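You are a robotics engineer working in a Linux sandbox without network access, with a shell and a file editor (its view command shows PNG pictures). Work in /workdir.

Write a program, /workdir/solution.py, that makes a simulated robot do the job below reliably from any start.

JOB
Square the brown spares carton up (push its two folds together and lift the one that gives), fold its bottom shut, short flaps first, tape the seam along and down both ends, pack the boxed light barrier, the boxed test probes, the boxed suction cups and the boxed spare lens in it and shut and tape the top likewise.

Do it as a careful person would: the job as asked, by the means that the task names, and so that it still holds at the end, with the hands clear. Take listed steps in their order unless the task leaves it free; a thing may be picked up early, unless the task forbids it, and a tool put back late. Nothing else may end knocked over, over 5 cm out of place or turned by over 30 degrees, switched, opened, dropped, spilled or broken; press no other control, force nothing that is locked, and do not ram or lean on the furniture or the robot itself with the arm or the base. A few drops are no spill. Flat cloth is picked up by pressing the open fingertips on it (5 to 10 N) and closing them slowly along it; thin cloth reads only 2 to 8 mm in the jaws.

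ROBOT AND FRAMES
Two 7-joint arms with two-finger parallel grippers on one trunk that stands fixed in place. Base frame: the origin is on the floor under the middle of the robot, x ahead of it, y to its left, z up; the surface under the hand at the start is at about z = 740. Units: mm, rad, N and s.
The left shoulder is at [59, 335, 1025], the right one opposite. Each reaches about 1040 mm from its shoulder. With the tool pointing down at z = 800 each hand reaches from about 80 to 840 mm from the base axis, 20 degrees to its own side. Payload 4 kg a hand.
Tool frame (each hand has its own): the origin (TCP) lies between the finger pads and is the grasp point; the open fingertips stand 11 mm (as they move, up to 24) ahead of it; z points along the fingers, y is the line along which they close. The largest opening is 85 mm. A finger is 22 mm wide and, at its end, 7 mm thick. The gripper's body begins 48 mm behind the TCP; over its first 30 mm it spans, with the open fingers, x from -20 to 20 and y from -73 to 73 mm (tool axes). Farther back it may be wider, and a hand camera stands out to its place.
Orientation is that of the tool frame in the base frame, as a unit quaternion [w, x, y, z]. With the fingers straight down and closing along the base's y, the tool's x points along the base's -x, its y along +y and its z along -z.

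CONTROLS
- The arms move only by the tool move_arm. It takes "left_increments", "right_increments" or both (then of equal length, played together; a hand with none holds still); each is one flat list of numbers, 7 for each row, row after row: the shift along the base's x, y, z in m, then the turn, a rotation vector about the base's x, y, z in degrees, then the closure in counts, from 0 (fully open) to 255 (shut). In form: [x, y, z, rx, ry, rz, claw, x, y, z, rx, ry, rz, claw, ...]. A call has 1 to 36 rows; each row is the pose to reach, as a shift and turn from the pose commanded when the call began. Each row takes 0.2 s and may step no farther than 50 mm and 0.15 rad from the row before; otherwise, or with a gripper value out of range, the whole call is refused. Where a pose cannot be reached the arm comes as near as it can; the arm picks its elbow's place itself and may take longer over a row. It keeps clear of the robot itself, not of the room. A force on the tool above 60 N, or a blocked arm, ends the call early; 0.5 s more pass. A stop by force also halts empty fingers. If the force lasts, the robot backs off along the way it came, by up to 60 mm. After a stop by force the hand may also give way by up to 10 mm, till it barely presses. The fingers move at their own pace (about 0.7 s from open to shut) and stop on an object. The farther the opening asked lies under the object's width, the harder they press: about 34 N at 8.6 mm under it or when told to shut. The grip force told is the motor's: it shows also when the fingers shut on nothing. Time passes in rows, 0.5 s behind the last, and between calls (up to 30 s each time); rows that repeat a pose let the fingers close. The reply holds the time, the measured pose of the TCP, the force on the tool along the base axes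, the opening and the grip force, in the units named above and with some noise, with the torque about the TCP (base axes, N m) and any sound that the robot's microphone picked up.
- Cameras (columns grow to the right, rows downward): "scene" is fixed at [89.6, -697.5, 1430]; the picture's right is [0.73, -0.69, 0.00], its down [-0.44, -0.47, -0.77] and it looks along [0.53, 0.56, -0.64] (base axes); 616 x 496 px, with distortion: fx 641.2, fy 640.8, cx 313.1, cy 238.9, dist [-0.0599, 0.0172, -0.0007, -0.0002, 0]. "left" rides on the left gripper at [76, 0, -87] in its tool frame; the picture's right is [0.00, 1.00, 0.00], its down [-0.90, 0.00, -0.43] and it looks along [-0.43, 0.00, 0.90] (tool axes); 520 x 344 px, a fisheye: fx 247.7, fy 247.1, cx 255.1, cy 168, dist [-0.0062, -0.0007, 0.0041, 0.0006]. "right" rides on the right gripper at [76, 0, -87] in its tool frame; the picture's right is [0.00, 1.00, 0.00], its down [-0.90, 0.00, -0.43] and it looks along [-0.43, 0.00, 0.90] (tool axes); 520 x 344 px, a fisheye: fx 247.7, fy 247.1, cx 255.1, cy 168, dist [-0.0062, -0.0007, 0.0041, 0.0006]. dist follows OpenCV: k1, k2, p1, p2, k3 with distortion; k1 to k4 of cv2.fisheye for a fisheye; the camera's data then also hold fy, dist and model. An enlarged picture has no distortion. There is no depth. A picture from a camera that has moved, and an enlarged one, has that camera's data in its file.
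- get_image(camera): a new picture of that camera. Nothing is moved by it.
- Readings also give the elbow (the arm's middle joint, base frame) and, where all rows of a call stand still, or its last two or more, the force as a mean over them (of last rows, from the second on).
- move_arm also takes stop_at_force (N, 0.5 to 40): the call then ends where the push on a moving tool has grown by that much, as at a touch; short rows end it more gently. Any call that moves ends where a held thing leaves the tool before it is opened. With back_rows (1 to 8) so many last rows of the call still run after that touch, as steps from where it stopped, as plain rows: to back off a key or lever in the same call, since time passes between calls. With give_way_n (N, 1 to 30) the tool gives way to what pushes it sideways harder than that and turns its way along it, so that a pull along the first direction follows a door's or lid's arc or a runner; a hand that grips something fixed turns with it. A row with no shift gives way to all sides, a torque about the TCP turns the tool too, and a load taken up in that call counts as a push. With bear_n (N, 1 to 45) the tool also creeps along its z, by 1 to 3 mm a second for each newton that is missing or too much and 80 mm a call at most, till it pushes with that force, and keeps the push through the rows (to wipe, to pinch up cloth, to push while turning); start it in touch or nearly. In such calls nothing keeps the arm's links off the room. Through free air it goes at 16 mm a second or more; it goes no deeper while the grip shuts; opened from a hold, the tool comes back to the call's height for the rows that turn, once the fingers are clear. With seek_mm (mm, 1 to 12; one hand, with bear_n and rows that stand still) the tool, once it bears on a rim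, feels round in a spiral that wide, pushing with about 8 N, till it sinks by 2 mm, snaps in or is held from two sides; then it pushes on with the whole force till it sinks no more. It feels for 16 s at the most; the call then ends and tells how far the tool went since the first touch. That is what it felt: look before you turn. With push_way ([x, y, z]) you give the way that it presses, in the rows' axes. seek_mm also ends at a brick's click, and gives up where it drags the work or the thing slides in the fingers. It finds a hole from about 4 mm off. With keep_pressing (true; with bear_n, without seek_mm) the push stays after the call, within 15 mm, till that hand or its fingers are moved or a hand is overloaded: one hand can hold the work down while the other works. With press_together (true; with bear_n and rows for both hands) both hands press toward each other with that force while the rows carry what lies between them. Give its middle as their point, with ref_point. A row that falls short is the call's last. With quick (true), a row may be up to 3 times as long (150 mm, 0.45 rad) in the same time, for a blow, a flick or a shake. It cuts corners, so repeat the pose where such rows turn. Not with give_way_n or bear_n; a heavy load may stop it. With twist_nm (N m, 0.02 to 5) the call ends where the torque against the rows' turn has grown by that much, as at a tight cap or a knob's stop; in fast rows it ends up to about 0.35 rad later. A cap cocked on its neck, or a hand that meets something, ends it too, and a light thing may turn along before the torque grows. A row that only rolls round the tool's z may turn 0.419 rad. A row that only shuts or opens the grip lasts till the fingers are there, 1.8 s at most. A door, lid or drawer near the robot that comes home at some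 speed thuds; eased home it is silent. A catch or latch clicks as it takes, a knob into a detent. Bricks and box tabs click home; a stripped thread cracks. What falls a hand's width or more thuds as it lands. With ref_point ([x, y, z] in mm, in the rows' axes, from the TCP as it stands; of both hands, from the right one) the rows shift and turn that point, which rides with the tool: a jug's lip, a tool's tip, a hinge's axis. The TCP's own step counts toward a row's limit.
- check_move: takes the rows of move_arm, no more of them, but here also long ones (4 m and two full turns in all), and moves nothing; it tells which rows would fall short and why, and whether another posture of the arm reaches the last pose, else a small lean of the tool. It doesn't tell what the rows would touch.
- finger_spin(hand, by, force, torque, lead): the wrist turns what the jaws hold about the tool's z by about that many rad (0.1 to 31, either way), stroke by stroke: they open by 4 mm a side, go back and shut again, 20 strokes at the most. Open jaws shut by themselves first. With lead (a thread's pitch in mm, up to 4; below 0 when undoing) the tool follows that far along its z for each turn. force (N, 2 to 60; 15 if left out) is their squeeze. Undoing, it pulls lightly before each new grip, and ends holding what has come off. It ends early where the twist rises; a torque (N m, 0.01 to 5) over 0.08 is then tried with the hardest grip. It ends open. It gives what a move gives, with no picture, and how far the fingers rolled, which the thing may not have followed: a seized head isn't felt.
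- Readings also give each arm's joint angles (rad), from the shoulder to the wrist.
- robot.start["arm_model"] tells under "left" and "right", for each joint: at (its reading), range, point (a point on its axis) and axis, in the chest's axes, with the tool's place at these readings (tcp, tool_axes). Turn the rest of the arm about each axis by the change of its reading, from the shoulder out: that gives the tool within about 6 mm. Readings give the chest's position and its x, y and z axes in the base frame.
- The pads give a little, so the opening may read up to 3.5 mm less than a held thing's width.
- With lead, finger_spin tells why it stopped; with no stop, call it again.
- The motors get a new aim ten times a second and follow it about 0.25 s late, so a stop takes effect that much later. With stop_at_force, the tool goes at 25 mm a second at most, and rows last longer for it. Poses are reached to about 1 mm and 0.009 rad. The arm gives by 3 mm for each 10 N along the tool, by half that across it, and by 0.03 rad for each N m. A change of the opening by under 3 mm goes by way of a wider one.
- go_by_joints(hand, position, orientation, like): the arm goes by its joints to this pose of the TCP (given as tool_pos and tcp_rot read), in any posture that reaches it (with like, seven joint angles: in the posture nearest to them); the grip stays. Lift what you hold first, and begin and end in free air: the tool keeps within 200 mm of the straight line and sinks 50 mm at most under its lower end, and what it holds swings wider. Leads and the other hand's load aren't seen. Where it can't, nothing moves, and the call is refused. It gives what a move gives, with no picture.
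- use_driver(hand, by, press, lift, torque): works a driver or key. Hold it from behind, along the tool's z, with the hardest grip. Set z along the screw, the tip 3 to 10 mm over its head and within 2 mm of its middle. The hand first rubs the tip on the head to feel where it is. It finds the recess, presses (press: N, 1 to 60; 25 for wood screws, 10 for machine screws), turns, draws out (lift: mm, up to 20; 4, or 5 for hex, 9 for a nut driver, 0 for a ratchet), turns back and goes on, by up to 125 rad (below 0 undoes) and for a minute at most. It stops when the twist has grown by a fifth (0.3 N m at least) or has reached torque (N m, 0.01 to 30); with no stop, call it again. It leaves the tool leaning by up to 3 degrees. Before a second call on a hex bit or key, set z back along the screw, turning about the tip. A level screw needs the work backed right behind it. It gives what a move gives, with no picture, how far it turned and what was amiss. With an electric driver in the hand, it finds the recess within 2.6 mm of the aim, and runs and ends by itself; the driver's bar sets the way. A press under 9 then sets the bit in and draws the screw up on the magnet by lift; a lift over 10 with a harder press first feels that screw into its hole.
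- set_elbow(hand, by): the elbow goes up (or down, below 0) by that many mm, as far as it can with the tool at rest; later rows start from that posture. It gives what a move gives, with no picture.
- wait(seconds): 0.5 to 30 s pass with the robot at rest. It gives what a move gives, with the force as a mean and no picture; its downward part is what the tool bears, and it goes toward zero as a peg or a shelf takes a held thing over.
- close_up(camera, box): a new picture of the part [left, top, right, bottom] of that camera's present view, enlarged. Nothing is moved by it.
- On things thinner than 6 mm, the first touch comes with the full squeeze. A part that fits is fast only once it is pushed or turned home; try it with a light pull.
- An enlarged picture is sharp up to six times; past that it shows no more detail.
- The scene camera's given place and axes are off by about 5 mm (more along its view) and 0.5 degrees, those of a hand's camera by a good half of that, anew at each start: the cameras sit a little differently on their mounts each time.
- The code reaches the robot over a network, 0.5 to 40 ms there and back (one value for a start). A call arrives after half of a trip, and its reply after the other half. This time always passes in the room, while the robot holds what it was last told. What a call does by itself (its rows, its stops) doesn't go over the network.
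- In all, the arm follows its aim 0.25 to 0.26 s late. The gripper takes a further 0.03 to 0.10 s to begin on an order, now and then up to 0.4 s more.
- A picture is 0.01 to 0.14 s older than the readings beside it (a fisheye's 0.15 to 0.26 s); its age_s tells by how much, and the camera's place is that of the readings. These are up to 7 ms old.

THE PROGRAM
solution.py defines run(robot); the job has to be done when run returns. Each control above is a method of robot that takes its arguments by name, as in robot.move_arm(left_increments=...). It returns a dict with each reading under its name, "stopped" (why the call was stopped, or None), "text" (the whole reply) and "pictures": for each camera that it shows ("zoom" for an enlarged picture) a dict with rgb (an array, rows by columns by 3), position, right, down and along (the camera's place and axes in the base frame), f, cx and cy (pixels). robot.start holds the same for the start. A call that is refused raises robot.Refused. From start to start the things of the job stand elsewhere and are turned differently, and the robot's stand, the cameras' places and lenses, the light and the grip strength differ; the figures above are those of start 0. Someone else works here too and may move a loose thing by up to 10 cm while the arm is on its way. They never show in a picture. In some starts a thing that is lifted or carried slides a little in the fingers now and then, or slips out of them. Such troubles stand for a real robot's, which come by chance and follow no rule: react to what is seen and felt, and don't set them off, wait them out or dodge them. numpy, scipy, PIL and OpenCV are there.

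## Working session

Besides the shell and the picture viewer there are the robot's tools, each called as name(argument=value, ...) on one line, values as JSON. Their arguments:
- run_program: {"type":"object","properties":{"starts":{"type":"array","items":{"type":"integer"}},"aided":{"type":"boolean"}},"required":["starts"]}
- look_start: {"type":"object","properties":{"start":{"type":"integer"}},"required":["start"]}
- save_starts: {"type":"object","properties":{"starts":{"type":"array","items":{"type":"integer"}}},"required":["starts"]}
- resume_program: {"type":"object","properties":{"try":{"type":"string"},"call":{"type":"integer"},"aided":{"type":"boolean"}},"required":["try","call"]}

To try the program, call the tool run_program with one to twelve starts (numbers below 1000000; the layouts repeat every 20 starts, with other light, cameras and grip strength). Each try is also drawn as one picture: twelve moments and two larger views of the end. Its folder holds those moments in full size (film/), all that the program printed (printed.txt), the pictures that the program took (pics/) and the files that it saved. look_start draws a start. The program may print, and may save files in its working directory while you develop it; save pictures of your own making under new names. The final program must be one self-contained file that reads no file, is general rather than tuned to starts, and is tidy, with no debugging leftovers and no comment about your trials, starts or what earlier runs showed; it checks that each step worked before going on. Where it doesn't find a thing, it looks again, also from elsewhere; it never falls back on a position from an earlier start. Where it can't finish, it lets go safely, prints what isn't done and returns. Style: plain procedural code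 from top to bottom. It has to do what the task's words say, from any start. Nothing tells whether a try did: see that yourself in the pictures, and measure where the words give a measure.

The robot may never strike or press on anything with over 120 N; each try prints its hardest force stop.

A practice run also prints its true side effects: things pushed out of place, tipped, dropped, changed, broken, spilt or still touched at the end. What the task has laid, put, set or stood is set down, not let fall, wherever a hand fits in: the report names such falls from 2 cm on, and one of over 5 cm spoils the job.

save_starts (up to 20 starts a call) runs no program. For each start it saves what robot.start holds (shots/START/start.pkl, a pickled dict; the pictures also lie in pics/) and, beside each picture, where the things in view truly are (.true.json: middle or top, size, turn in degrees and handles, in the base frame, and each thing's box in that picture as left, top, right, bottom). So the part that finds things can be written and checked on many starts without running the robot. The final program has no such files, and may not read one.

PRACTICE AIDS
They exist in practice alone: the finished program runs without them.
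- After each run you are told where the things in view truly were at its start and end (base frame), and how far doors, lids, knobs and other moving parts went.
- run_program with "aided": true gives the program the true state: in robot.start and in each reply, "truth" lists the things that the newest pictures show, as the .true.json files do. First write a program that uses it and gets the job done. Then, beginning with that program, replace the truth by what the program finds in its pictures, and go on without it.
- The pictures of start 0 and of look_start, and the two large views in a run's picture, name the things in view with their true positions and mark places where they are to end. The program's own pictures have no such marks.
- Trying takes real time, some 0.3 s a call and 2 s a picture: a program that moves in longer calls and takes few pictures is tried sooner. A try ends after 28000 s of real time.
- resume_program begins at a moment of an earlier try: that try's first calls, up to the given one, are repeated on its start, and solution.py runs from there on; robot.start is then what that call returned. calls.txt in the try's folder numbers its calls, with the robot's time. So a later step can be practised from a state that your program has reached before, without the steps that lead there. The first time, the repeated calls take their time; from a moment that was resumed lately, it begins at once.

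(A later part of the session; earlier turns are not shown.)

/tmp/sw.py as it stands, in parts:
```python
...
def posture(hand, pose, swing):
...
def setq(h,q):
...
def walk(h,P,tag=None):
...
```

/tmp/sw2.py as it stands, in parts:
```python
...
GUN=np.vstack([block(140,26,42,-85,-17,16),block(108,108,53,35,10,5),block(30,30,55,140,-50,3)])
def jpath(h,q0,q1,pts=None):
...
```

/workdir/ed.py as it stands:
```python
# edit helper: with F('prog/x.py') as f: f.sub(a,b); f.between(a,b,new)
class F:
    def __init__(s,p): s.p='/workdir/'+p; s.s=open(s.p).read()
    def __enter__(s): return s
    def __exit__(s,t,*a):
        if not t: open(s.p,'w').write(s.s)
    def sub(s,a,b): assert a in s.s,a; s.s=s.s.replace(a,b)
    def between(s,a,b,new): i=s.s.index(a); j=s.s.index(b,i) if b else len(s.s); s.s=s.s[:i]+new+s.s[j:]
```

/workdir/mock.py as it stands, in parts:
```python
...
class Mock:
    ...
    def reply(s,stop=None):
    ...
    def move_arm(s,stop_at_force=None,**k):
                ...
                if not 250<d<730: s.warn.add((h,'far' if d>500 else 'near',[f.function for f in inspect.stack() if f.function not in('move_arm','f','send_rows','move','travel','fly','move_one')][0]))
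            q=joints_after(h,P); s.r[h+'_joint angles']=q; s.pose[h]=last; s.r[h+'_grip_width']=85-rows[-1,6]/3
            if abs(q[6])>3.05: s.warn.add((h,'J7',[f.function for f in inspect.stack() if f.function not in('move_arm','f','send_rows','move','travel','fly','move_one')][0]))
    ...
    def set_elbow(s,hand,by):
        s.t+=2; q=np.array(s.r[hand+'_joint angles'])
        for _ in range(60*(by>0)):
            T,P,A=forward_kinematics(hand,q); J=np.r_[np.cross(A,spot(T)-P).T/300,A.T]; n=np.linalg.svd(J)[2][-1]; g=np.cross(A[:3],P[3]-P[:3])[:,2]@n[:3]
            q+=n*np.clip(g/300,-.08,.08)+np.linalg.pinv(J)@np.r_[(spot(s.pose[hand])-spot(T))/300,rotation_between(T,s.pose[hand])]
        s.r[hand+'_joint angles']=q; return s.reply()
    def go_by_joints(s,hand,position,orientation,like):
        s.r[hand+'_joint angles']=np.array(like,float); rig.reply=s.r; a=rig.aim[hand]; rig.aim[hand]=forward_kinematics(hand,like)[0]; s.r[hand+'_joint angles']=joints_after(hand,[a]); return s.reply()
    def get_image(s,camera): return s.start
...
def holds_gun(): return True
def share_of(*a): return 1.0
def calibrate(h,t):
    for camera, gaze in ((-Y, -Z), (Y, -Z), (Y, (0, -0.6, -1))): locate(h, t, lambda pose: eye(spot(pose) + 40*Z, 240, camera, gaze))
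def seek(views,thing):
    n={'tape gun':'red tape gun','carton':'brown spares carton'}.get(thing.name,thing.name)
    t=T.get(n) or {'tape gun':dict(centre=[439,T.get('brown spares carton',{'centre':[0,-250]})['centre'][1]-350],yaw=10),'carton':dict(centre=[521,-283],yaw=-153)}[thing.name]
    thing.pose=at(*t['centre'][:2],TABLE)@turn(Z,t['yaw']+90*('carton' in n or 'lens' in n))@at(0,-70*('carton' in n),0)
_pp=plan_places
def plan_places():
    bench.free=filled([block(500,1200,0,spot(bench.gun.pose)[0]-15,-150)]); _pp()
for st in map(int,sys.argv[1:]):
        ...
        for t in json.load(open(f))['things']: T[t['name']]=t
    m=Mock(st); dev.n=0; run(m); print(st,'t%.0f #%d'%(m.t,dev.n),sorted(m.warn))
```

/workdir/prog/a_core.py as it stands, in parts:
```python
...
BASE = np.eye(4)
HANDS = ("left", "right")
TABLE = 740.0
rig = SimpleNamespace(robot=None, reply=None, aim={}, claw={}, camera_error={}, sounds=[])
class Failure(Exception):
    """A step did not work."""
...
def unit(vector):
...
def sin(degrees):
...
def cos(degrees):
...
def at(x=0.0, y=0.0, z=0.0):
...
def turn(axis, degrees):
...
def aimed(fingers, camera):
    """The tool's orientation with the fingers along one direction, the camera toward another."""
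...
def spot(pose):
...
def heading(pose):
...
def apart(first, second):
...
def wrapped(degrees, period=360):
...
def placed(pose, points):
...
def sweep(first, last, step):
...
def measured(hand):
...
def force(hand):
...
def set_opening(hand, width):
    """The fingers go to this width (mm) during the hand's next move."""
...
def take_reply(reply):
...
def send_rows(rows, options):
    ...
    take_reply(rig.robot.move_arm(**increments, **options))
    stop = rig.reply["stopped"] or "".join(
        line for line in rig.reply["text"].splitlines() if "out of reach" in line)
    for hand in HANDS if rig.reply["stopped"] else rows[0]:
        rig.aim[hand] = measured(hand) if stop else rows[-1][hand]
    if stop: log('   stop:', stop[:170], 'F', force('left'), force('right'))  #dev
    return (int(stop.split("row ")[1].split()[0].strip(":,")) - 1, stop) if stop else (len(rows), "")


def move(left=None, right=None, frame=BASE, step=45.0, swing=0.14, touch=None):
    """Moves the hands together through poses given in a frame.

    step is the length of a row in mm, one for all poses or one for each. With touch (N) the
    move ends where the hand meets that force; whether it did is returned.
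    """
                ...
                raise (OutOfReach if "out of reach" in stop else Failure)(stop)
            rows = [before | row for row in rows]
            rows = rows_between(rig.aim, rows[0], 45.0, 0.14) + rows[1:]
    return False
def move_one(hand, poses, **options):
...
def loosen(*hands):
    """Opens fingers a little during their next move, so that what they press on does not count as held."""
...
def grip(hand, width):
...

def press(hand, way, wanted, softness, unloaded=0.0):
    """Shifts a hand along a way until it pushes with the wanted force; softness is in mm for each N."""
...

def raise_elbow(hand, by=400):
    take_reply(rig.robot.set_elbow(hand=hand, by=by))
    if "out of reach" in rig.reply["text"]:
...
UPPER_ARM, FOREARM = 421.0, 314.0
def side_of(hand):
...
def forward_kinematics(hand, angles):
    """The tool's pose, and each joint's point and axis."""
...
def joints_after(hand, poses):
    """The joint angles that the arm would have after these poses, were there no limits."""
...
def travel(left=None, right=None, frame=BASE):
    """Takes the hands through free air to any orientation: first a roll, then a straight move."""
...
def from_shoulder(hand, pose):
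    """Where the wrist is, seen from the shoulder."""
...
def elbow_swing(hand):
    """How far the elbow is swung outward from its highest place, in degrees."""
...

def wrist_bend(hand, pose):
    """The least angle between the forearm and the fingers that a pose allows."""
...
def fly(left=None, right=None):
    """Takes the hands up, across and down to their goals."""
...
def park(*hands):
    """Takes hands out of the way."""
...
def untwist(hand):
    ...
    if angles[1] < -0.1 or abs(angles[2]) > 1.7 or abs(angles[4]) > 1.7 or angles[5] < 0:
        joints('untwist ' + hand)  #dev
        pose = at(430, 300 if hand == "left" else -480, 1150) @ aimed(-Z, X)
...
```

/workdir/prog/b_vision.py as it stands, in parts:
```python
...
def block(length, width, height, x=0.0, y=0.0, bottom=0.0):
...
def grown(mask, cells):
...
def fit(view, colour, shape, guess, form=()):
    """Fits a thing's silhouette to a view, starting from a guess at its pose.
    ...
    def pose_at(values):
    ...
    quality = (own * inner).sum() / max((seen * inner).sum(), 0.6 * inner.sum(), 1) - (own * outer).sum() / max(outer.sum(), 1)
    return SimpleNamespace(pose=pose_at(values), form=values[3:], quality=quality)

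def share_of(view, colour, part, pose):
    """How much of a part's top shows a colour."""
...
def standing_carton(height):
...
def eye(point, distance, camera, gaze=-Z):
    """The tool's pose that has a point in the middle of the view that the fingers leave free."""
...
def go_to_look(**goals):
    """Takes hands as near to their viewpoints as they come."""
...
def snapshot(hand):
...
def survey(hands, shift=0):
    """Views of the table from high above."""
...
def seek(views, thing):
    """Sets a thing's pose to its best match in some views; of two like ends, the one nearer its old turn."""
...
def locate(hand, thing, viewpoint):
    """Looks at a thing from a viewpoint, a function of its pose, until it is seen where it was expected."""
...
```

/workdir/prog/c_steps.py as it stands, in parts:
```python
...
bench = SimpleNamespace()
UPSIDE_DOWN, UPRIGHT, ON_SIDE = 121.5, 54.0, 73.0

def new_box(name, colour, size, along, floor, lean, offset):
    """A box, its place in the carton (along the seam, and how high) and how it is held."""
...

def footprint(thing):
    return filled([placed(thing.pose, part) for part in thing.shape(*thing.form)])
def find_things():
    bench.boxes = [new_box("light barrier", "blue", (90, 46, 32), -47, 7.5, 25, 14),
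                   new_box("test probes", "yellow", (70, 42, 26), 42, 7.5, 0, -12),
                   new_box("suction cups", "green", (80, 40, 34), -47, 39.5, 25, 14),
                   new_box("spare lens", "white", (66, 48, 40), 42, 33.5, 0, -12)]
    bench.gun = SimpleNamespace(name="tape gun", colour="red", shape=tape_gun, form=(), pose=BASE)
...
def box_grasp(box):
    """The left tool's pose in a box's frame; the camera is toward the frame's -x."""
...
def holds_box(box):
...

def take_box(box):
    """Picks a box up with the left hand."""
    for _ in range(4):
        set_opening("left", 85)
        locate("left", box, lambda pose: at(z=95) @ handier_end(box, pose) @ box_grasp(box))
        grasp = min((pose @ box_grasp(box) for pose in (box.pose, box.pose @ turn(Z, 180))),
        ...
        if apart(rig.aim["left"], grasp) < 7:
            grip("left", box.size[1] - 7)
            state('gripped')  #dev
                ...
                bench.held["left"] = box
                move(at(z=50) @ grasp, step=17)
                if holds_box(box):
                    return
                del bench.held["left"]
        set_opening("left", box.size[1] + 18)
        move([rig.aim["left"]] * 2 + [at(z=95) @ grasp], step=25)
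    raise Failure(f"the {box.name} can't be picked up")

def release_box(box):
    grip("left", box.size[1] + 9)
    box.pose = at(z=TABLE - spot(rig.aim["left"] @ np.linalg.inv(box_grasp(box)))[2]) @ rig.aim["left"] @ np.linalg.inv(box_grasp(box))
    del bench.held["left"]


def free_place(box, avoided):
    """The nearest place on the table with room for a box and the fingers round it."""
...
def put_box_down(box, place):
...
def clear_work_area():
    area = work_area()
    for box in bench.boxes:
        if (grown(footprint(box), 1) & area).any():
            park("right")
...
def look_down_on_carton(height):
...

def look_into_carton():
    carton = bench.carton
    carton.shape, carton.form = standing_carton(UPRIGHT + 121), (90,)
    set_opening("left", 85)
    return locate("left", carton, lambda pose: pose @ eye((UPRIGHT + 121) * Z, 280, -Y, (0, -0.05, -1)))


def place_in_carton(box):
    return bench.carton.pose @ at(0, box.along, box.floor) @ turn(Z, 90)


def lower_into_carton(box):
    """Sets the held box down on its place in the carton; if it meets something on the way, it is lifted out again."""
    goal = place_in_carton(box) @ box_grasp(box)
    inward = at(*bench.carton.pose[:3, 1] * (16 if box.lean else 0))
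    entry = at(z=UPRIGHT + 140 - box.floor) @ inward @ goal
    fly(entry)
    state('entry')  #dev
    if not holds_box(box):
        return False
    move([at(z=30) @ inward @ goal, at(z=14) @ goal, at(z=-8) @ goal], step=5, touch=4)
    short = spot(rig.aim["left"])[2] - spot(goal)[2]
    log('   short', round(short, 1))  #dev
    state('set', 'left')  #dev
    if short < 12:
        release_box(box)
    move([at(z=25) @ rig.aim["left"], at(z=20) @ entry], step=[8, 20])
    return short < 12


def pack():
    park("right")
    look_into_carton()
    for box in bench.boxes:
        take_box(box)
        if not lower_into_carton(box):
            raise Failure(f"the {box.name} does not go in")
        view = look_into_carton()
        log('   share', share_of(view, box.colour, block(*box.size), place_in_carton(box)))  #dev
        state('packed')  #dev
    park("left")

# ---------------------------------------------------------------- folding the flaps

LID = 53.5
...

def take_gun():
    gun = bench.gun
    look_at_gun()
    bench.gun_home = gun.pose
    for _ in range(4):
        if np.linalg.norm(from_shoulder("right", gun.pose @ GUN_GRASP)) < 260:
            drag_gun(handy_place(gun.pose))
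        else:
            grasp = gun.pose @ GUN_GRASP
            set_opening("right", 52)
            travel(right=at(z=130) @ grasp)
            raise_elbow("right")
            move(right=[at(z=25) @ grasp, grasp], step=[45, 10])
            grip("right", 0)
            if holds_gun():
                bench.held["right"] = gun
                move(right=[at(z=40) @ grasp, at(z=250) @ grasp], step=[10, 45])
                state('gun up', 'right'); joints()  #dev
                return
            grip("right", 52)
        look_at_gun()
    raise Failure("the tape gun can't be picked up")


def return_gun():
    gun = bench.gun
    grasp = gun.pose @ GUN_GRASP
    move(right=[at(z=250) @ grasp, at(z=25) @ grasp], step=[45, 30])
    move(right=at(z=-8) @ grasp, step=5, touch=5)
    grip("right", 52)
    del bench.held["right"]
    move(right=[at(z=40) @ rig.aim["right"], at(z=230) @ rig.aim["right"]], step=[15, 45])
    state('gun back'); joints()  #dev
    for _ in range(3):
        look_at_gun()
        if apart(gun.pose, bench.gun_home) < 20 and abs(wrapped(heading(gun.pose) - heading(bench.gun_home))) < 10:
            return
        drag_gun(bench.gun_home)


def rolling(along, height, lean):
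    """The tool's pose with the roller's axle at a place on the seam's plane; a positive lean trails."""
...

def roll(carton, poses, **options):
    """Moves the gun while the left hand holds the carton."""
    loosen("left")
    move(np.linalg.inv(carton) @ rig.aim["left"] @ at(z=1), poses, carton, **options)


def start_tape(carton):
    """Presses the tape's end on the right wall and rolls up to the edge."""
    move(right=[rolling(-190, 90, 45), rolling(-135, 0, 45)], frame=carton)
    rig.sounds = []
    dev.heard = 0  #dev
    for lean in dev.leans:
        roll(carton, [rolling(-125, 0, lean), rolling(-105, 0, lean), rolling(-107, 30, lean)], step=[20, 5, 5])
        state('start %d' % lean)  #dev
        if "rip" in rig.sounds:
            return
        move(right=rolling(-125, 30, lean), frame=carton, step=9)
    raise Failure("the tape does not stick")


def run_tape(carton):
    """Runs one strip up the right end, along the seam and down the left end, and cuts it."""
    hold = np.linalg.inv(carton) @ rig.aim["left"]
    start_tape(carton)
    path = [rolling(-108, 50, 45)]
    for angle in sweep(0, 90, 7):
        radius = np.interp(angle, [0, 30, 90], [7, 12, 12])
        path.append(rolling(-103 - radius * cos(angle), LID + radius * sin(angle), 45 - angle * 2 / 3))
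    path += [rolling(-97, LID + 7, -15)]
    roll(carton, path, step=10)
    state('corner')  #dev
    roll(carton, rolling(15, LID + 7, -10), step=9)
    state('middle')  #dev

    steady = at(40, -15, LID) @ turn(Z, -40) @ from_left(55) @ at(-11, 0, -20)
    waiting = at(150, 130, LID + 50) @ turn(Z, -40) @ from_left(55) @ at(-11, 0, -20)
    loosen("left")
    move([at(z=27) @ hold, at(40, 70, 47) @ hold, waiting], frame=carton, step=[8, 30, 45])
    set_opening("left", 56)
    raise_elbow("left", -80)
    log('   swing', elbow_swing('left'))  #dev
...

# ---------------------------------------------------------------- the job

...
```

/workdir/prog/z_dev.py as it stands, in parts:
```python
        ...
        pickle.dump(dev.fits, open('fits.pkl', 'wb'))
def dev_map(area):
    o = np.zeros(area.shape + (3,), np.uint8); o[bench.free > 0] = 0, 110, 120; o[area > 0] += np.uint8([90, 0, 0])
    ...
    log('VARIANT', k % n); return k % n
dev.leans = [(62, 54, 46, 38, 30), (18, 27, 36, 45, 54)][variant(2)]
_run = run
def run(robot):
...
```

```bash
cd /workdir; cat > /tmp/sw3.py <<'E'
exec(open('/tmp/sw2.py').read().split("for gx,gy")[0])
def flip(q): return np.r_[q[0]-np.pi, -q[1], q[2]-np.pi*np.sign(q[2]), q[3:]]
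for gx,gy,ky in ((410,-416,-150),(410,-616,-200),(539,-416,-150),(539,-616,-200)):
  gun = at(gx, gy, 740) @ turn(Z, 10); up=at(z=250)@gun@GUN_GRASP
  for mid in (121.5,54):
    K = at(460, ky, 740+mid) @ turn(Z, 17)
    for offp in ((160,130,-20),(60,150,-20)):
     off=K@rolling(*offp); print(gx,gy,mid,offp)
     for s in (-40,-60):
      q=flip(posture('right',off,s)); setq('right',q); Q=walk('right',[up,gun@GUN_GRASP])
      print('    ',s,np.degrees(q).round(),jpath('right',np.radians([-78,-2,-143,100,51,63,-57]),q)[0] if 0 else '', Q[-1].round(), abs(Q).max(0).round())
E
python3 /tmp/sw3.py
```

```text
410 -416 121.5 (160, 130, -20)
     -40 [-51. -28. -95.  90.  14.  54. -33.]  [  78. -100.   97.  159.  132.   69.  129.   95.] [ 79. 100.  97. 159. 132.  69. 149.  95.]
     -60 [-52. -40. -80.  90. -10.  54. -13.]  [ 78. -93. 105. 159. 139.  62. 122.  85.] [ 78.  93. 105. 159. 139.  62. 155.  86.]
410 -416 121.5 (60, 150, -20)
     -40 [-39. -25. -73.  99.   9.  48. -19.]  [ 78. -97. 101. 159. 136.  65. 126.  90.] [ 78.  97. 101. 159. 136.  65. 152.  90.]
     -60 [-48. -37. -65.  99. -16.  49.   4.]  [ 79. -88. 112. 159. 147.  56. 116.  77.] [ 79.  88. 112. 159. 147.  56. 163.  77.]
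410 -416 54 (160, 130, -20)
     -40 [-53. -31. -99.  99.  14.  44. -39.]  [  78. -101.   96.  159.  131.   69.  130.   96.] [ 79. 101.  97. 159. 131.  69. 148.  96.]
     -60 [-52. -44. -84.  99. -14.  44. -14.]  [ 78. -94. 104. 159. 138.  63. 124.  87.] [ 78.  94. 104. 159. 138.  63. 154.  87.]
410 -416 54 (60, 150, -20)
     -40 [-43. -27. -79. 109.  10.  37. -24.]  [ 78. -99.  99. 159. 133.  67. 128.  93.] [ 78.  99.  99. 159. 133.  67. 150.  93.]
     -60 [-50. -41. -69. 109. -22.  39.   6.]  [ 79. -89. 110. 159. 146.  57. 117.  78.] [ 79.  89. 110. 159. 146.  57. 161.  79.]
410 -616 121.5 (160, 130, -20)
     -40 [-41. -26. -83.  97.  14.  50. -30.]  [  60. -114.   75.  125.   94.   74.  191.  118.] [ 66. 114.  76. 137.  94.  81. 191. 118.]
     -60 [-46. -39. -72.  97. -11.  50.  -7.]  [  57. -104.   85.  125.   92.   61.  190.  105.] [ 61. 104.  85. 137.  92.  72. 190. 106.]
410 -616 121.5 (60, 150, -20)
     -40 [-31. -25. -59. 104.   7.  45. -12.]  [  58. -106.   83.  125.   92.   64.  190.  108.] [ 62. 106.  83. 133.  92.  74. 190. 108.]
     -60 [-45. -36. -56. 104. -20.  47.  13.]  [ 57. -91.  97. 125.  87.  43. 192.  86.] [ 57.  91.  97. 133.  87.  62. 195.  92.]
410 -616 54 (160, 130, -20)
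     -40 [-45. -29. -89. 107.  15.  40. -36.]  [  60. -114.   75.  125.   94.   74.  191.  119.] [ 66. 114.  83. 143.  94.  81. 191. 119.]
     -60 [-48. -43. -76. 107. -15.  40.  -8.]  [  58. -105.   84.  125.   92.   62.  190.  106.] [ 62. 105.  84. 143.  92.  73. 190. 106.]
410 -616 54 (60, 150, -20)
     -40 [-36. -27. -66. 115.   7.  33. -16.]  [  58. -108.   81.  125.   93.   67.  191.  111.] [ 63. 108.  81. 139.  93.  76. 191. 111.]
     -60 [-47. -40. -61. 115. -27.  37.  17.]  [ 57. -91.  97. 125.  87.  44. 191.  87.] [ 57.  91.  97. 139.  87.  62. 195.  93.]
539 -416 121.5 (160, 130, -20)
     -40 [-51. -28. -95.  90.  14.  54. -33.]  [134. -48. 170. 141.  37. -43. 196.   9.] [134.  48. 170. 141.  67.  50. 196.  49.]
     -60 [-52. -40. -80.  90. -10.  54. -13.]  [131. -48. 166. 141.  34. -41. 200.  12.] [131.  48. 166. 141.  52.  49. 200.  57.]
539 -416 121.5 (60, 150, -20)
     -40 [-39. -25. -73.  99.   9.  48. -19.]  [133. -48. 169. 141.  37. -42. 197.  10.] [133.  48. 169. 141.  62.  45. 197.  47.]
     -60 [-48. -37. -65.  99. -16.  49.   4.]  [127. -49. 161. 141.  30. -39. 205.  17.] [127.  49. 161. 141.  39.  44. 205.  56.]
539 -416 54 (160, 130, -20)
     -40 [-53. -31. -99.  99.  14.  44. -39.]  [135. -47. 172. 141.  39. -44. 194.   8.] [135.  47. 172. 141.  82.  44. 194.  54.]
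     -60 [-52. -44. -84.  99. -14.  44. -14.]  [134. -48. 170. 141.  37. -43. 196.  10.] [134.  48. 170. 141.  65.  43. 196.  57.]
539 -416 54 (60, 150, -20)
     -40 [-43. -27. -79. 109.  10.  37. -24.]  [135. -47. 172. 141.  38. -43. 194.   8.] [135.  47. 172. 141.  79.  43. 194.  53.]
     -60 [-50. -41. -69. 109. -22.  39.   6.]  [131. -48. 166. 141.  34. -41. 200.  13.] [131.  48. 166. 141.  50.  41. 200.  56.]
539 -616 121.5 (160, 130, -20)
     -40 [-41. -26. -83.  97.  14.  50. -30.]  [ 77. -90.  98. 115.  95.  41. 177.  85.] [ 77.  90.  98. 133.  95.  60. 185.  89.]
     -60 [-46. -39. -72.  97. -11.  50.  -7.]  [ 79. -80. 108. 115.  90.  27. 177.  70.] [ 79.  80. 108. 133.  90.  53. 190.  80.]
539 -616 121.5 (60, 150, -20)
     -40 [-31. -25. -59. 104.   7.  45. -12.]  [ 78. -83. 104. 115.  92.  32. 177.  76.] [ 78.  83. 104. 129.  92.  56. 188.  83.]
     -60 [-45. -36. -56. 104. -20.  47.  13.]  [ 85. -66. 126. 114.  66.   8. 194.  49.] [ 85.  66. 126. 129.  66.  45. 201.  66.]
539 -616 54 (160, 130, -20)
     -40 [-45. -29. -89. 107.  15.  40. -36.]  [ 77. -93.  94. 115.  96.  45. 178.  90.] [ 78.  93.  94. 139.  96.  63. 183.  92.]
     -60 [-48. -43. -76. 107. -15.  40.  -8.]  [ 78. -85. 103. 115.  93.  35. 177.  78.] [ 78.  85. 103. 139.  93.  57. 187.  84.]
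539 -616 54 (60, 150, -20)
     -40 [-36. -27. -66. 115.   7.  33. -16.]  [ 77. -89.  98. 115.  95.  40. 177.  84.] [ 77.  89.  98. 135.  95.  59. 185.  88.]
     -60 [-47. -40. -61. 115. -27.  37.  17.]  [ 83. -69. 122. 115.  77.  12. 185.  53.] [ 83.  69. 122. 135.  77.  47. 197.  71.]
```

```bash
cd /workdir; cat > /tmp/sw3.py <<'E'
exec(open('/tmp/sw2.py').read().split("for gx,gy")[0])
def flip(q): return np.r_[q[0]-np.pi, -q[1], q[2]-np.pi*np.sign(q[2]), q[3:]]
GP=np.vstack([GUN,[(141,-50,z) for z in (3,55)],[(35+54*cos(a),10+54*sin(a),z) for a in range(0,360,30) for z in (5,53)]])
for gx,gy,ky in ((410,-416,-150),(410,-616,-200),(539,-416,-150),(539,-616,-200)):
  gun = at(gx, gy, 740) @ turn(Z, 10)
  for lift in (280,330):
   up=at(z=lift)@gun@GUN_GRASP; setq('right',posture('right',at(z=130)@gun@GUN_GRASP,-10)); walk('right',[up]); qu=rig.reply['right_joint angles']
   for mid in (121.5,54):
    K = at(460, ky, 740+mid) @ turn(Z, 17)
    for offp in ((130,330-mid,-10),):
      setq('right',np.radians([-85,-7,-144,122,66,42,-80])); rig.aim['right']=forward_kinematics('right',rig.reply['right_joint angles'])[0]
      walk('right',[K@rolling(120,0,-20),K@rolling(160,130,-20),K@rolling(*offp)]); q0=rig.reply['right_joint angles']
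      G=np.vstack([placed(forward_kinematics('right',q0+(qu-q0)*s)[0]@np.linalg.inv(GUN_GRASP),GP) for s in np.linspace(0,1,41)])
      L=placed(np.linalg.inv(K),G); cl=np.linalg.norm(np.maximum(np.c_[abs(L[:,:2])-(73,103),L[:,2]-53.5],0),axis=1).min()
      print(gx,gy,lift,mid,np.degrees(q0).round(),jpath('right',q0,qu,GP)[0],'carton clearance %.0f'%cl)
E
python3 /tmp/sw3.py
```

```text
410 -416 280 121.5 [ -88.    1. -149.   86.   41.   67.  -46.] dev 83 sink 7 gun zmin 884, xmax(z<1020) 577 carton clearance 0
410 -416 280 54 [ -89.    1. -150.   86.   41.   67.  -46.] dev 84 sink 7 gun zmin 884, xmax(z<1020) 577 carton clearance 36
410 -416 330 121.5 [ -88.    1. -149.   86.   41.   67.  -46.] dev 91 sink 24 gun zmin 903, xmax(z<1020) 568 carton clearance 0
410 -416 330 54 [ -89.    1. -150.   86.   41.   67.  -46.] dev 92 sink 24 gun zmin 902, xmax(z<1020) 568 carton clearance 55
410 -616 280 121.5 [ -84.    8. -147.   91.   45.   68.  -47.] dev 97 sink 15 gun zmin 921, xmax(z<1020) 591 carton clearance 5
410 -616 280 54 [ -85.    8. -147.   91.   45.   68.  -47.] dev 96 sink 15 gun zmin 921, xmax(z<1020) 591 carton clearance 73
410 -616 330 121.5 [ -84.    8. -147.   91.   45.   68.  -47.] dev 104 sink 34 gun zmin 932, xmax(z<1020) 585 carton clearance 17
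410 -616 330 54 [ -85.    8. -147.   91.   45.   68.  -47.] dev 104 sink 34 gun zmin 932, xmax(z<1020) 585 carton clearance 85
539 -416 280 121.5 [ -88.    1. -149.   86.   41.   67.  -46.] dev 78 sink 0 gun zmin 938, xmax(z<1020) 699 carton clearance 23
539 -416 280 54 [ -89.    1. -150.   86.   41.   67.  -46.] dev 78 sink 0 gun zmin 938, xmax(z<1020) 699 carton clearance 90
539 -416 330 121.5 [ -88.    1. -149.   86.   41.   67.  -46.] dev 75 sink 4 gun zmin 953, xmax(z<1020) 627 carton clearance 38
539 -416 330 54 [ -89.    1. -150.   86.   41.   67.  -46.] dev 75 sink 4 gun zmin 953, xmax(z<1020) 627 carton clearance 105
539 -616 280 121.5 [ -84.    8. -147.   91.   45.   68.  -47.] dev 90 sink 7 gun zmin 957, xmax(z<1020) 711 carton clearance 42
539 -616 280 54 [ -85.    8. -147.   91.   45.   68.  -47.] dev 89 sink 7 gun zmin 958, xmax(z<1020) 711 carton clearance 110
539 -616 330 121.5 [ -84.    8. -147.   91.   45.   68.  -47.] dev 92 sink 21 gun zmin 967, xmax(z<1020) 661 carton clearance 52
539 -616 330 54 [ -85.    8. -147.   91.   45.   68.  -47.] dev 92 sink 20 gun zmin 967, xmax(z<1020) 661 carton clearance 120
```

```bash
cd /workdir; cat > /tmp/sw3.py <<'E'
exec(open('/tmp/sw2.py').read().split("for gx,gy")[0])
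def flip(q): return np.r_[q[0]-np.pi, -q[1], q[2]-np.pi*np.sign(q[2]), q[3:]]
for gx,gy,ky in ((410,-416,-150),(410,-616,-200),(539,-416,-150),(539,-616,-200)):
  gun = at(gx, gy, 740) @ turn(Z, 10); up=at(z=250)@gun@GUN_GRASP
  for mid in (121.5,54):
    K = at(460, ky, 740+mid) @ turn(Z, 17)
    for q in ([-85,-7,-144,122,66,42,-80],[-103,-14,-172,104,59,65,-68]):
      setq('right',np.radians(q)); walk('right',[K@rolling(120,0,-20),K@rolling(160,130,-20)])
      Q=walk('right',[K@rolling(-190,130,40)]); q1=posture('right',rig.aim['right'],12); setq('right',q1)
      Q2=walk('right',[up]); setq('right',posture('right',up,12)); Q3=walk('right',[gun@GUN_GRASP])
      print(gx,gy,mid,Q[-1].round(),abs(Q).max(0).round()[[0,1,2,6]],'|',Q2[-1].round(),'|',Q3[-1].round())
E
python3 /tmp/sw3.py | sed -E 's/\.//g; s/ +/ /g'
```

```text
410 -416 1215 [ -83 73 -112 87 38 63 -11 98] [ 92 73 149 58] | [-78 -11 -16 137 -57 54 -73 -5] | [ 142 -60 -139 157 -109 84 18 -29]
410 -416 1215 [-87 63 -99 87 20 57 3 81] [115 63 172 59] | [-78 -11 -16 137 -57 54 -73 -5] | [ 142 -60 -139 157 -109 84 18 -29]
410 -416 54 [ -85 78 -107 94 41 57 -8 96] [ 95 78 149 70] | [-75 -10 -14 137 -56 53 -74 -4] | [ 142 -60 -139 157 -109 84 18 -29]
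410 -416 54 [-87 70 -98 94 27 52 3 83] [117 70 171 71] | [-75 -10 -14 137 -56 53 -74 -4] | [ 142 -60 -139 157 -109 84 18 -29]
410 -616 1215 [ -82 77 -117 79 42 73 -9 107] [ 88 77 147 59] | [-71 14 5 111 -50 63 -67 -1] | [-104 58 -42 122 -46 10 -46 36]
410 -616 1215 [ -85 69 -104 79 26 66 3 89] [112 69 169 57] | [-71 14 5 111 -50 63 -67 -1] | [-104 58 -42 122 -46 10 -46 36]
410 -616 54 [ -84 82 -111 86 43 66 -5 103] [ 92 82 146 70] | [-69 14 7 111 -51 63 -66 -1] | [-104 58 -42 122 -46 10 -46 36]
410 -616 54 [ -87 75 -102 86 32 61 4 91] [114 75 168 70] | [-69 14 7 111 -51 63 -66 -1] | [-104 58 -42 122 -46 10 -46 36]
539 -416 1215 [ -83 73 -112 87 38 63 -11 98] [ 92 73 149 58] | [-52 4 -20 125 -57 32 -92 2] | [ -71 66 -55 139 -19 -38 -100 50]
539 -416 1215 [-87 63 -99 87 20 57 3 81] [115 63 172 59] | [-52 4 -20 125 -57 32 -92 2] | [ -71 66 -55 139 -19 -38 -100 50]
539 -416 54 [ -85 78 -107 94 41 57 -8 96] [ 95 78 149 70] | [-51 4 -18 125 -57 32 -92 2] | [ -71 66 -55 139 -19 -38 -100 50]
539 -416 54 [-87 70 -98 94 27 52 3 83] [117 70 171 71] | [-51 4 -18 125 -57 32 -92 2] | [ -71 66 -55 139 -19 -38 -100 50]
539 -616 1215 [ -82 77 -117 79 42 73 -9 107] [ 88 77 147 59] | [-54 21 4 102 -53 53 -80 -1] | [-86 60 -43 112 -48 5 -58 37]
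539 -616 1215 [ -85 69 -104 79 26 66 3 89] [112 69 169 57] | [-54 21 4 102 -53 53 -80 -1] | [-86 60 -43 112 -48 5 -58 37]
539 -616 54 [ -84 82 -111 86 43 66 -5 103] [ 92 82 146 70] | [-53 21 6 102 -54 54 -80 -1] | [-86 60 -43 112 -48 5 -58 37]
539 -616 54 [ -87 75 -102 86 32 61 4 91] [114 75 168 70] | [-53 21 6 102 -54 54 -80 -1] | [-86 60 -43 112 -48 5 -58 37]
```

```bash
cd /workdir; cp -r prog /tmp/prog_048; python3 - <<'E'
from ed import F
with F('prog/a_core.py') as f:
    f.between('''    stop = rig.reply["stopped"] or "".join(''','''def move(left''','''    stop = rig.reply["stopped"] or "".join(
        line for line in rig.reply["text"].splitlines() if "out of reach" in line)
    played = int(stop.split("row ")[1].split()[0].strip(":,")) if "row " in stop else len(rows)
    rig.aim.update(rows[played - 1])
    for hand in HANDS:
        if rig.reply["stopped"] or f"{hand} hand out of reach" in stop:
            rig.aim[hand] = measured(hand)
    if stop: log('   stop:', stop[:170], 'F', force('left'), force('right'))  #dev
    return played - bool(stop), stop


''')
    f.sub('''            rows = [before | row for row in rows]
''','''            if rig.reply["stopped"]:
                rows = [before | row for row in rows]
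''')
    f.between('def press(hand','def raise_elbow','''def press(hand, way, wanted, softness, unloaded):
    """Shifts a hand along a way until it pushes with the wanted force, and returns the shift.

    softness is in mm for each N; unloaded is the force reading in free air.
    """
    start = rig.aim[hand]
    for _ in range(7):
        missing = wanted + (force(hand) - unloaded) @ way
        log('   press', hand, round(missing, 1), force(hand))  #dev
        if abs(missing) < 0.25 * wanted:
            return at(*(spot(rig.aim[hand]) - spot(start)))
        move_one(hand, [at(*way * np.clip(missing * softness, -4, 4)) @ rig.aim[hand]] * 3)
    raise Failure(f"the {hand} hand finds nothing to press on")


''')
    f.sub('''def raise_elbow(hand, by=400):
    take_reply(rig.robot.set_elbow(hand=hand, by=by))''','''def raise_elbow(hand):
    take_reply(rig.robot.set_elbow(hand=hand, by=400))''')
    f.sub('''def wrist_bend(hand, pose):''','''def posture(hand, pose, swing):
    """The plain joint angles for a pose, with the elbow swung outward by an angle."""
    side, wrist = side_of(hand), from_shoulder(hand, pose)
    span, way = np.linalg.norm(wrist), unit(wrist)
    along = (span ** 2 + UPPER_ARM ** 2 - FOREARM ** 2) / (2 * span)
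    across = placed(turn(way, -side * swing), unit(Z - way * way[2]))
    elbow = along * way + np.sqrt(max(UPPER_ARM ** 2 - along ** 2, 0)) * across
    frame, angles = Rotation.identity(), []
    for link in (elbow, wrist - elbow):
        x, y, z = frame.inv().apply(unit(link))
        angles += [np.arctan2(y, x), np.arccos(z)]
        frame = frame * Rotation.from_euler("ZY", angles[-2:])
    angles += list((frame.inv() * Rotation.from_matrix((pose @ turn(Z, 180))[:3, :3])).as_euler("ZYZ"))
    return np.array(angles) * (-side, 1, side, 1, side, 1, side)


def swing_elbow(hand, swing):
    """Takes an arm by its joints to that posture; the tool strays on the way."""
    pose = rig.aim[hand]
    x, y, z, w = Rotation.from_matrix(pose[:3, :3]).as_quat()
    joints('swing %s t%.0f' % (hand, rig.reply['clock']))  #dev
    take_reply(rig.robot.go_by_joints(hand=hand, position=spot(pose).tolist(), orientation=[w, x, y, z],
                                      like=posture(hand, pose, swing).tolist()))
    joints('swung %.0f t%.0f %s' % (elbow_swing(hand), rig.reply['clock'], spot(measured(hand)) - spot(pose)))  #dev


def wrist_bend(hand, pose):''')
    f.between("        joints('untwist ' + hand)",None,'''        travel(**{hand: at(430, 300 if hand == "left" else -480, 1150) @ aimed(-Z, X)})
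        swing_elbow(hand, 0)
''')
with F('prog/c_steps.py') as f:
    f.between('def take_gun():','def rolling(','''def take_gun():
    gun = bench.gun
    park("right")
    look_at_gun()
    bench.gun_home = gun.pose
    for _ in range(4):
        if np.linalg.norm(from_shoulder("right", gun.pose @ GUN_GRASP)) < 260:
            drag_gun(handy_place(gun.pose))
        else:
            grasp = gun.pose @ GUN_GRASP
            set_opening("right", 52)
            travel(right=at(z=130) @ grasp)
            raise_elbow("right")
            move(right=[at(z=25) @ grasp, grasp], step=[45, 10])
            grip("right", 0)
            if holds_gun():
                bench.held["right"] = gun
                move(right=[at(z=40) @ grasp, at(z=250) @ grasp], step=[10, 45])
                state('gun up', 'right'); joints()  #dev
                return
            grip("right", 52)
        look_at_gun()
    raise Failure("the tape gun can't be picked up")


def return_gun():
    gun = bench.gun
    grasp = gun.pose @ GUN_GRASP
    move(right=[at(z=250) @ grasp, at(z=25) @ grasp], step=[45, 30])
    move(right=at(z=-8) @ grasp, step=5, touch=5)
    grip("right", 52)
    del bench.held["right"]
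    move(right=[at(z=40) @ rig.aim["right"], at(z=130) @ rig.aim["right"]], step=[15, 45])
    state('gun back'); joints()  #dev
    for _ in range(3):
        look_at_gun()
        if apart(gun.pose, bench.gun_home) < 20 and abs(wrapped(heading(gun.pose) - heading(bench.gun_home))) < 10:
            return
        drag_gun(bench.gun_home)


''')
    f.between('def roll(carton','# ---------------------------------------------------------------- the job','''def roll(carton, poses, **options):
    """Moves the gun while the left hand holds the carton."""
    loosen("left")
    move(np.linalg.inv(carton) @ rig.aim["left"] @ at(z=1), poses, carton, **options)


def start_tape(carton, weight):
    """Sticks the tape's end on the right wall; returns the carton's frame as felt there."""
    for lean in (55, 35, 62, 20, 45):
        roll(carton, [rolling(-125, 0, lean)] + [rolling(-107, 0, lean)] * 3, step=[20, 5, 5, 5])
        carton = press("right", carton[:3, 1], 6.5, 0.8, weight) @ carton
        rig.sounds = []
        dev.heard = 0  #dev
        roll(carton, rolling(-107, 30, lean), step=5)
        state('start %d' % lean)  #dev
        if "rip" in rig.sounds:
            return carton
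        move(right=rolling(-125, 30, lean), frame=carton, step=9)
    raise Failure("the tape does not stick")


def tape_over_top(carton, weight):
    """Rolls over the first edge to the middle of the seam; returns the carton's frame as felt on top."""
    path = [rolling(-108, 50, 45)]
    for angle in sweep(0, 90, 7):
        radius = np.interp(angle, [0, 30, 90], [7, 12, 12])
        path.append(rolling(-103 - radius * cos(angle), LID + radius * sin(angle), 45 - angle * 2 / 3))
    roll(carton, path + [rolling(-95, LID + 7, -15)] * 3, step=10)
    state('corner')  #dev
    carton = press("right", -Z, 9, 0.5, weight) @ carton
    rig.sounds = []
    dev.heard = 0  #dev
    roll(carton, rolling(15, LID + 7, -10), step=9)
    state('middle')  #dev
    if "rip" not in rig.sounds:
        raise Failure("the tape has come off")
    return carton


def steadying(lift):
    """The left hand behind the gun, reaching over the carton from its far side."""
    return at(40, -15, LID + lift) @ turn(Z, -40) @ from_left(55) @ at(-11, 0, -20)


def change_hold(carton):
    """The left hand lets the gun pass and takes hold behind it, with its elbow out of the right arm's way."""
    hold = np.linalg.inv(carton) @ rig.aim["left"]
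    loosen("left")
    move([at(z=27) @ hold, at(40, 70, 47) @ hold, at(110, 145) @ steadying(60)], frame=carton, step=[8, 30, 45])
    set_opening("left", 56)
    swing_elbow("left", 55)
    move(right=rolling(85, LID + 7, -30), frame=carton, step=9)
    move([steadying(25), steadying(-12)], frame=carton, step=[45, 7])
    state('steady'); joints()  #dev
    raise_elbow("right")
    state('raised'); joints()  #dev


def tape_last_wall(carton, weight):
    """Feels where the roller leaves the top, rolls down the left wall and cuts the tape there."""
    carton = press("right", -Z, 9, 0.5, weight) @ carton
    for along in range(96, 140, 4):
        move(right=[rolling(along, LID + 7, -33)] * 3, frame=carton)
        log('   edge', along, force('right') - weight)  #dev
        if (force("right") - weight)[2] < 3.5:
            break
    else:
        raise Failure("the carton's edge is not felt")
    carton = carton @ at(0, along - 112, 0)
    path = [rolling(103 + radius * sin(angle), LID + radius * cos(angle), lean)
            for angle, radius, lean in ((55, 10, -42), (72, 8, -48), (90, 5, -52))]
    roll(carton, path + [rolling(107, 0, -52)], step=5, swing=0.08)
    state('last wall')  #dev
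    for lean in (-40, -30, -20, -10, 0):
        blade = 25 * cos(lean) + 11.5 * sin(lean)
        roll(carton, rolling(103 + max(blade, 12) - 5, 0, lean), step=5, swing=0.06)
        state('cut %d' % lean)  #dev
        if "snap" in rig.sounds:
            break
    roll(carton, [at(0, 30, 10) @ np.linalg.inv(carton) @ rig.aim["right"], rolling(160, 130, -20)], step=[8, 30])


def run_tape(carton):
    """Runs one strip up the right end, along the seam and down the left end, and cuts it."""
    move(right=[rolling(-190, 90, 45)] + [rolling(-135, 0, 45)] * 4, frame=carton)
    weight = force("right")
    felt = tape_over_top(start_tape(carton, weight), weight)
    log('   felt', spot(felt) - spot(carton), weight)  #dev
    change_hold(felt)
    tape_last_wall(felt, weight)
    loosen("left")
    move([steadying(25), at(110, 245) @ steadying(200)], frame=carton, step=[8, 45])
    state('free', 'scene')  #dev
    move(right=rolling(-190, 130, 40), frame=carton)
    joints('via')  #dev
    raise_elbow("right")
    joints('raised')  #dev


def tape(middle):
    take_gun()
    run_tape(bench.carton.pose @ at(z=middle))
    return_gun()
    park("left", "right")
    view = look_down_on_carton(middle + LID)
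    log('   tape share', share_of(view, "orange", block(20, 190, middle + LID), bench.carton.pose))  #dev
    dev_ends(middle)  #dev


''')
    f.between('def look_into_carton():','# ---------------------------------------------------------------- folding the flaps','''def look_into_carton():
    carton = bench.carton
    carton.shape, carton.form = standing_carton(UPRIGHT + 121), (90,)
    set_opening("left", 85)
    return locate("left", carton, lambda pose: pose @ eye((UPRIGHT + 121) * Z, 280, -Y, (0, -0.05, -1)))


def place_in_carton(box):
    """The boxes go into two stacks on the seam."""
    below = bench.boxes[:bench.boxes.index(box)]
    floor = 7.5 + sum(other.size[2] for other in below if other.along == box.along)
    return bench.carton.pose @ at(0, box.along, floor) @ turn(Z, 90)


def lower_into_carton(box):
    """Sets the held box down on its place in the carton; if it meets something on the way, it is lifted out again."""
    goal = place_in_carton(box) @ box_grasp(box)
    inward = at(*bench.carton.pose[:3, 1] * (16 if box.lean else 0))
    entry = at(z=TABLE + UPRIGHT + 140 - spot(place_in_carton(box))[2]) @ inward @ goal
    fly(entry)
    state('entry', 'left')  #dev
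    if not holds_box(box):
        return
    move([at(z=30) @ inward @ goal, at(z=14) @ goal, at(z=-8) @ goal], step=5, touch=4)
    short = spot(rig.aim["left"])[2] - spot(goal)[2]
    log('   short', round(short, 1))  #dev
    state('set', 'left')  #dev
    if short < 12:
        release_box(box)
    move([at(z=25) @ rig.aim["left"], at(z=20) @ entry], step=[8, 20])


def pack_box(box):
    for _ in range(5):
        if "left" not in bench.held:
            take_box(box)
        lower_into_carton(box)
        if "left" in bench.held and holds_box(box):
            park("left")
            look_down_on_carton(UPRIGHT + 121)
            park("right")
            continue
        bench.held.pop("left", None)
        view = look_into_carton()
        seen = share_of(view, box.colour, block(*box.size), place_in_carton(box))
        log('   share', seen, share_of(view, box.colour, block(130, 190, 40), bench.carton.pose))  #dev
        state('packed')  #dev
        if seen > 0.5 or share_of(view, box.colour, block(130, 190, 40), bench.carton.pose) > 0.05:
            return
        box.fallen = True
    raise Failure(f"the {box.name} does not go in")


def pack():
    park("right")
    look_into_carton()
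    for box in bench.boxes:
        pack_box(box)
    park("left")


''')
    f.between('def new_box(','def footprint','''def new_box(name, colour, size, along, lean, offset):
    """A box, its place along the carton's seam and how it is held."""
    box = SimpleNamespace(name="boxed " + name, colour=colour, size=size, form=(), pose=BASE,
                          along=along, lean=lean, offset=offset, fallen=False)
    box.shape = lambda: [block(*box.size)]
    return box


''')
    f.sub("-47, 7.5, 25, 14","-47, 25, 14"); f.sub("42, 7.5, 0, -12","42, 0, -12"); f.sub("-47, 39.5, 25, 14","-47, 25, 14"); f.sub("42, 33.5, 0, -12","42, 0, -12")
    f.sub('''def take_box(box):
    """Picks a box up with the left hand."""
    for _ in range(4):
        set_opening("left", 85)
''','''def find_fallen(box):
    """Finds where a box has landed, and on which of its faces."""
    long, middle, short = sorted(box.size, reverse=True)
    box.size = long, middle, short
    seek(survey(["left"]), box)
    go_to_look(left=eye(spot(box.pose) + 40 * Z, 260, -Y))
    view = snapshot("left")
    seek([view], box)
    fits = {size: max((fit(view, box.colour, lambda: [block(*size)], box.pose @ turn(Z, yaw)) for yaw in (0, 45, 90, 135)),
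                      key=lambda found: found.score)
            for size in ((long, middle, short), (long, short, middle), (middle, short, long))}
    log('   fallen', {size: (round(found.score), round(found.quality, 2)) for size, found in fits.items()})  #dev
    box.size = max(fits, key=lambda size: fits[size].score)
    box.pose, box.fallen = fits[box.size].pose, False


def take_box(box):
    """Picks a box up with the left hand."""
    for _ in range(4):
        set_opening("left", 85)
        if box.fallen:
            find_fallen(box)
''')
    f.sub('''                del bench.held["left"]
        set_opening("left", box.size[1] + 18)''','''                del bench.held["left"]
            box.fallen = True
        set_opening("left", box.size[1] + 18)''')
    f.sub('''grip("left", box.size[1] - 7)''','''grip("left", box.size[1] - 10)''')
    f.sub('''                move(at(z=50) @ grasp, step=17)
''','''                move(at(z=50) @ grasp, step=17)
                state('lifted')  #dev
''')
    f.between('def release_box(box):','def free_place','''def release_box(box):
    grip("left", box.size[1] + 9)
    del bench.held["left"]


''')
    f.sub('''    release_box(box)
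    move([at(z=40) @ goal, within''','''    box.fallen, box.pose = not holds_box(box), place
    release_box(box)
    move([at(z=40) @ goal, within''')
    f.between('''    for box in bench.boxes:
        if (grown(footprint(box), 1) & area).any():''','''    dev_map(area)''','''    for box in bench.boxes * 2:
        if box.fallen:
            find_fallen(box)
        if (grown(footprint(box), 1) & area).any():
            park("right")
            take_box(box)
            put_box_down(box, free_place(box, area))
''')
with F('prog/b_vision.py') as f:
    f.sub('''    return SimpleNamespace(pose=pose_at(values), form=values[3:], quality=quality)''','''    return SimpleNamespace(pose=pose_at(values), form=values[3:], quality=quality, score=(weight * inside).sum() * cell ** 2)''')
with F('prog/z_dev.py') as f:
    f.between('dev.leans =','_run = run','''def dev_ends(middle):
    K = bench.carton.pose
    park('right'); set_opening('left', 85); go_to_look(left=K @ eye((0, 103, middle + 20), 300, Y, (0, -1, -1))); snapshot('left'); park('left')
    look_down_on_carton(middle + LID)
''')
with F('mock.py') as f:
    f.between("            q=joints_after(h,P); s.r[h+'_joint angles']=q","        s.t+=.2","""            a0=rig.aim[h]; keep=rig.reply; q=np.array(s.r[h+'_joint angles']); fn=[f.function for f in inspect.stack() if f.function not in('move_arm','f','send_rows','move','travel','fly','move_one','go_to_look','locate','roll','grip','press')][0]
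            for p in P:
                rig.reply={h+'_joint angles':q}; q=joints_after(h,[p]); rig.aim[h]=p; d=np.degrees(q)
                for j in (0,2,4,6):
                    if abs(d[j])>170: s.warn.add((h,'J%d'%(j+1),fn))
                if abs(d[1])>110: s.warn.add((h,'J2',fn))
                if abs(d[5])>115 or d[5]<-5: s.warn.add((h,'J6' if d[5]>0 else 'J6-',fn))
            rig.aim[h]=a0; rig.reply=keep
            if os.environ.get('V') and h in os.environ['V']: print(fn,h[0],np.degrees(q).round().astype(int))
            s.r[h+'_joint angles']=q; s.pose[h]=last; s.r[h+'_grip_width']=85-rows[-1,6]/3
""")
    f.sub("            q+=n*np.clip(g/300","            way=unit(P[5]-P[1]); up=unit(Z-way*way[2]); e=P[3]-P[1]\n            if abs(np.degrees(np.arctan2(e@np.cross(up,way),e@up)))<15: break\n            q+=n*np.clip(g/300")
    f.sub("def share_of(*a): return 1.0","def share_of(*a): return 1.0\ndef press(*a): return BASE\ndef dev_ends(m): pass\n_force=force\ndef force(h):\n    import inspect\n    return _force(h)-(Z*9 if inspect.stack()[1].function=='tape_last_wall' else 0)\n_st=start_tape\nclass S(list):\n    def __contains__(s,k): return True")
    f.sub("        s.t+=2; q=np.array(s.r[hand+'_joint angles'])","        s.t+=2; q=np.array(s.r[hand+'_joint angles'])")
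    f.sub("s.r[hand+'_joint angles']=np.array(like,float);","s.warn.add((hand,'byjoints',__import__('inspect').stack()[3].function+'/'+__import__('inspect').stack()[4].function+'/'+__import__('inspect').stack()[5].function)) if 'change_hold' not in [f.function for f in __import__('inspect').stack()] else 0; s.r[hand+'_joint angles']=np.array(like,float);")
    f.sub("sorted(m.warn))","'; '.join(' '.join((w[0][0],)+w[1:]) for w in sorted(m.warn)))")
E
./mk.sh a_core.py b_vision.py c_steps.py z_dev.py; nproc; time python3 mock.py 4 1
```

```text
2
The carton is packed, shut and taped.
4 t600 #318 l J5 look_into_carton; l J5 lower_into_carton; l J6- carry; l J6- leave_ends; l J6- look_into_carton; l J6- lower_into_carton; l J6- park; l J6- put_box_down; l J6- release_box; l J6- take_box; l J6- untwist; l byjoints untwist/park/pack; l near grip; l near put_box_down
The carton is packed, shut and taped.
1 t618 #332 l J5 look_into_carton; l J5 lower_into_carton; l J6- carry; l J6- change_hold; l J6- fold_long_flaps; l J6- leave_ends; l J6- look_into_carton; l J6- lower_into_carton; l J6- park; l J6- release_box; l J6- start_tape; l J6- take_box; l J6- tape_over_top; l J6- untwist; l J7 look_into_carton; l J7 lower_into_carton; l byjoints untwist/park/pack; r J1 change_hold; r J1 look_at_gun; r J1 park; r J1 return_gun; r J1 run_tape; r J1 tape_last_wall; r J1 tape_over_top; r J1 untwist; r J3 change_hold; r J3 look_at_gun; r J3 park; r J3 return_gun; r J3 run_tape; r J3 tape_last_wall; r J3 tape_over_top; r J3 untwist; r byjoints untwist/park/tape
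real	0m10.138s
user	0m10.153s
sys	0m0.096s
```

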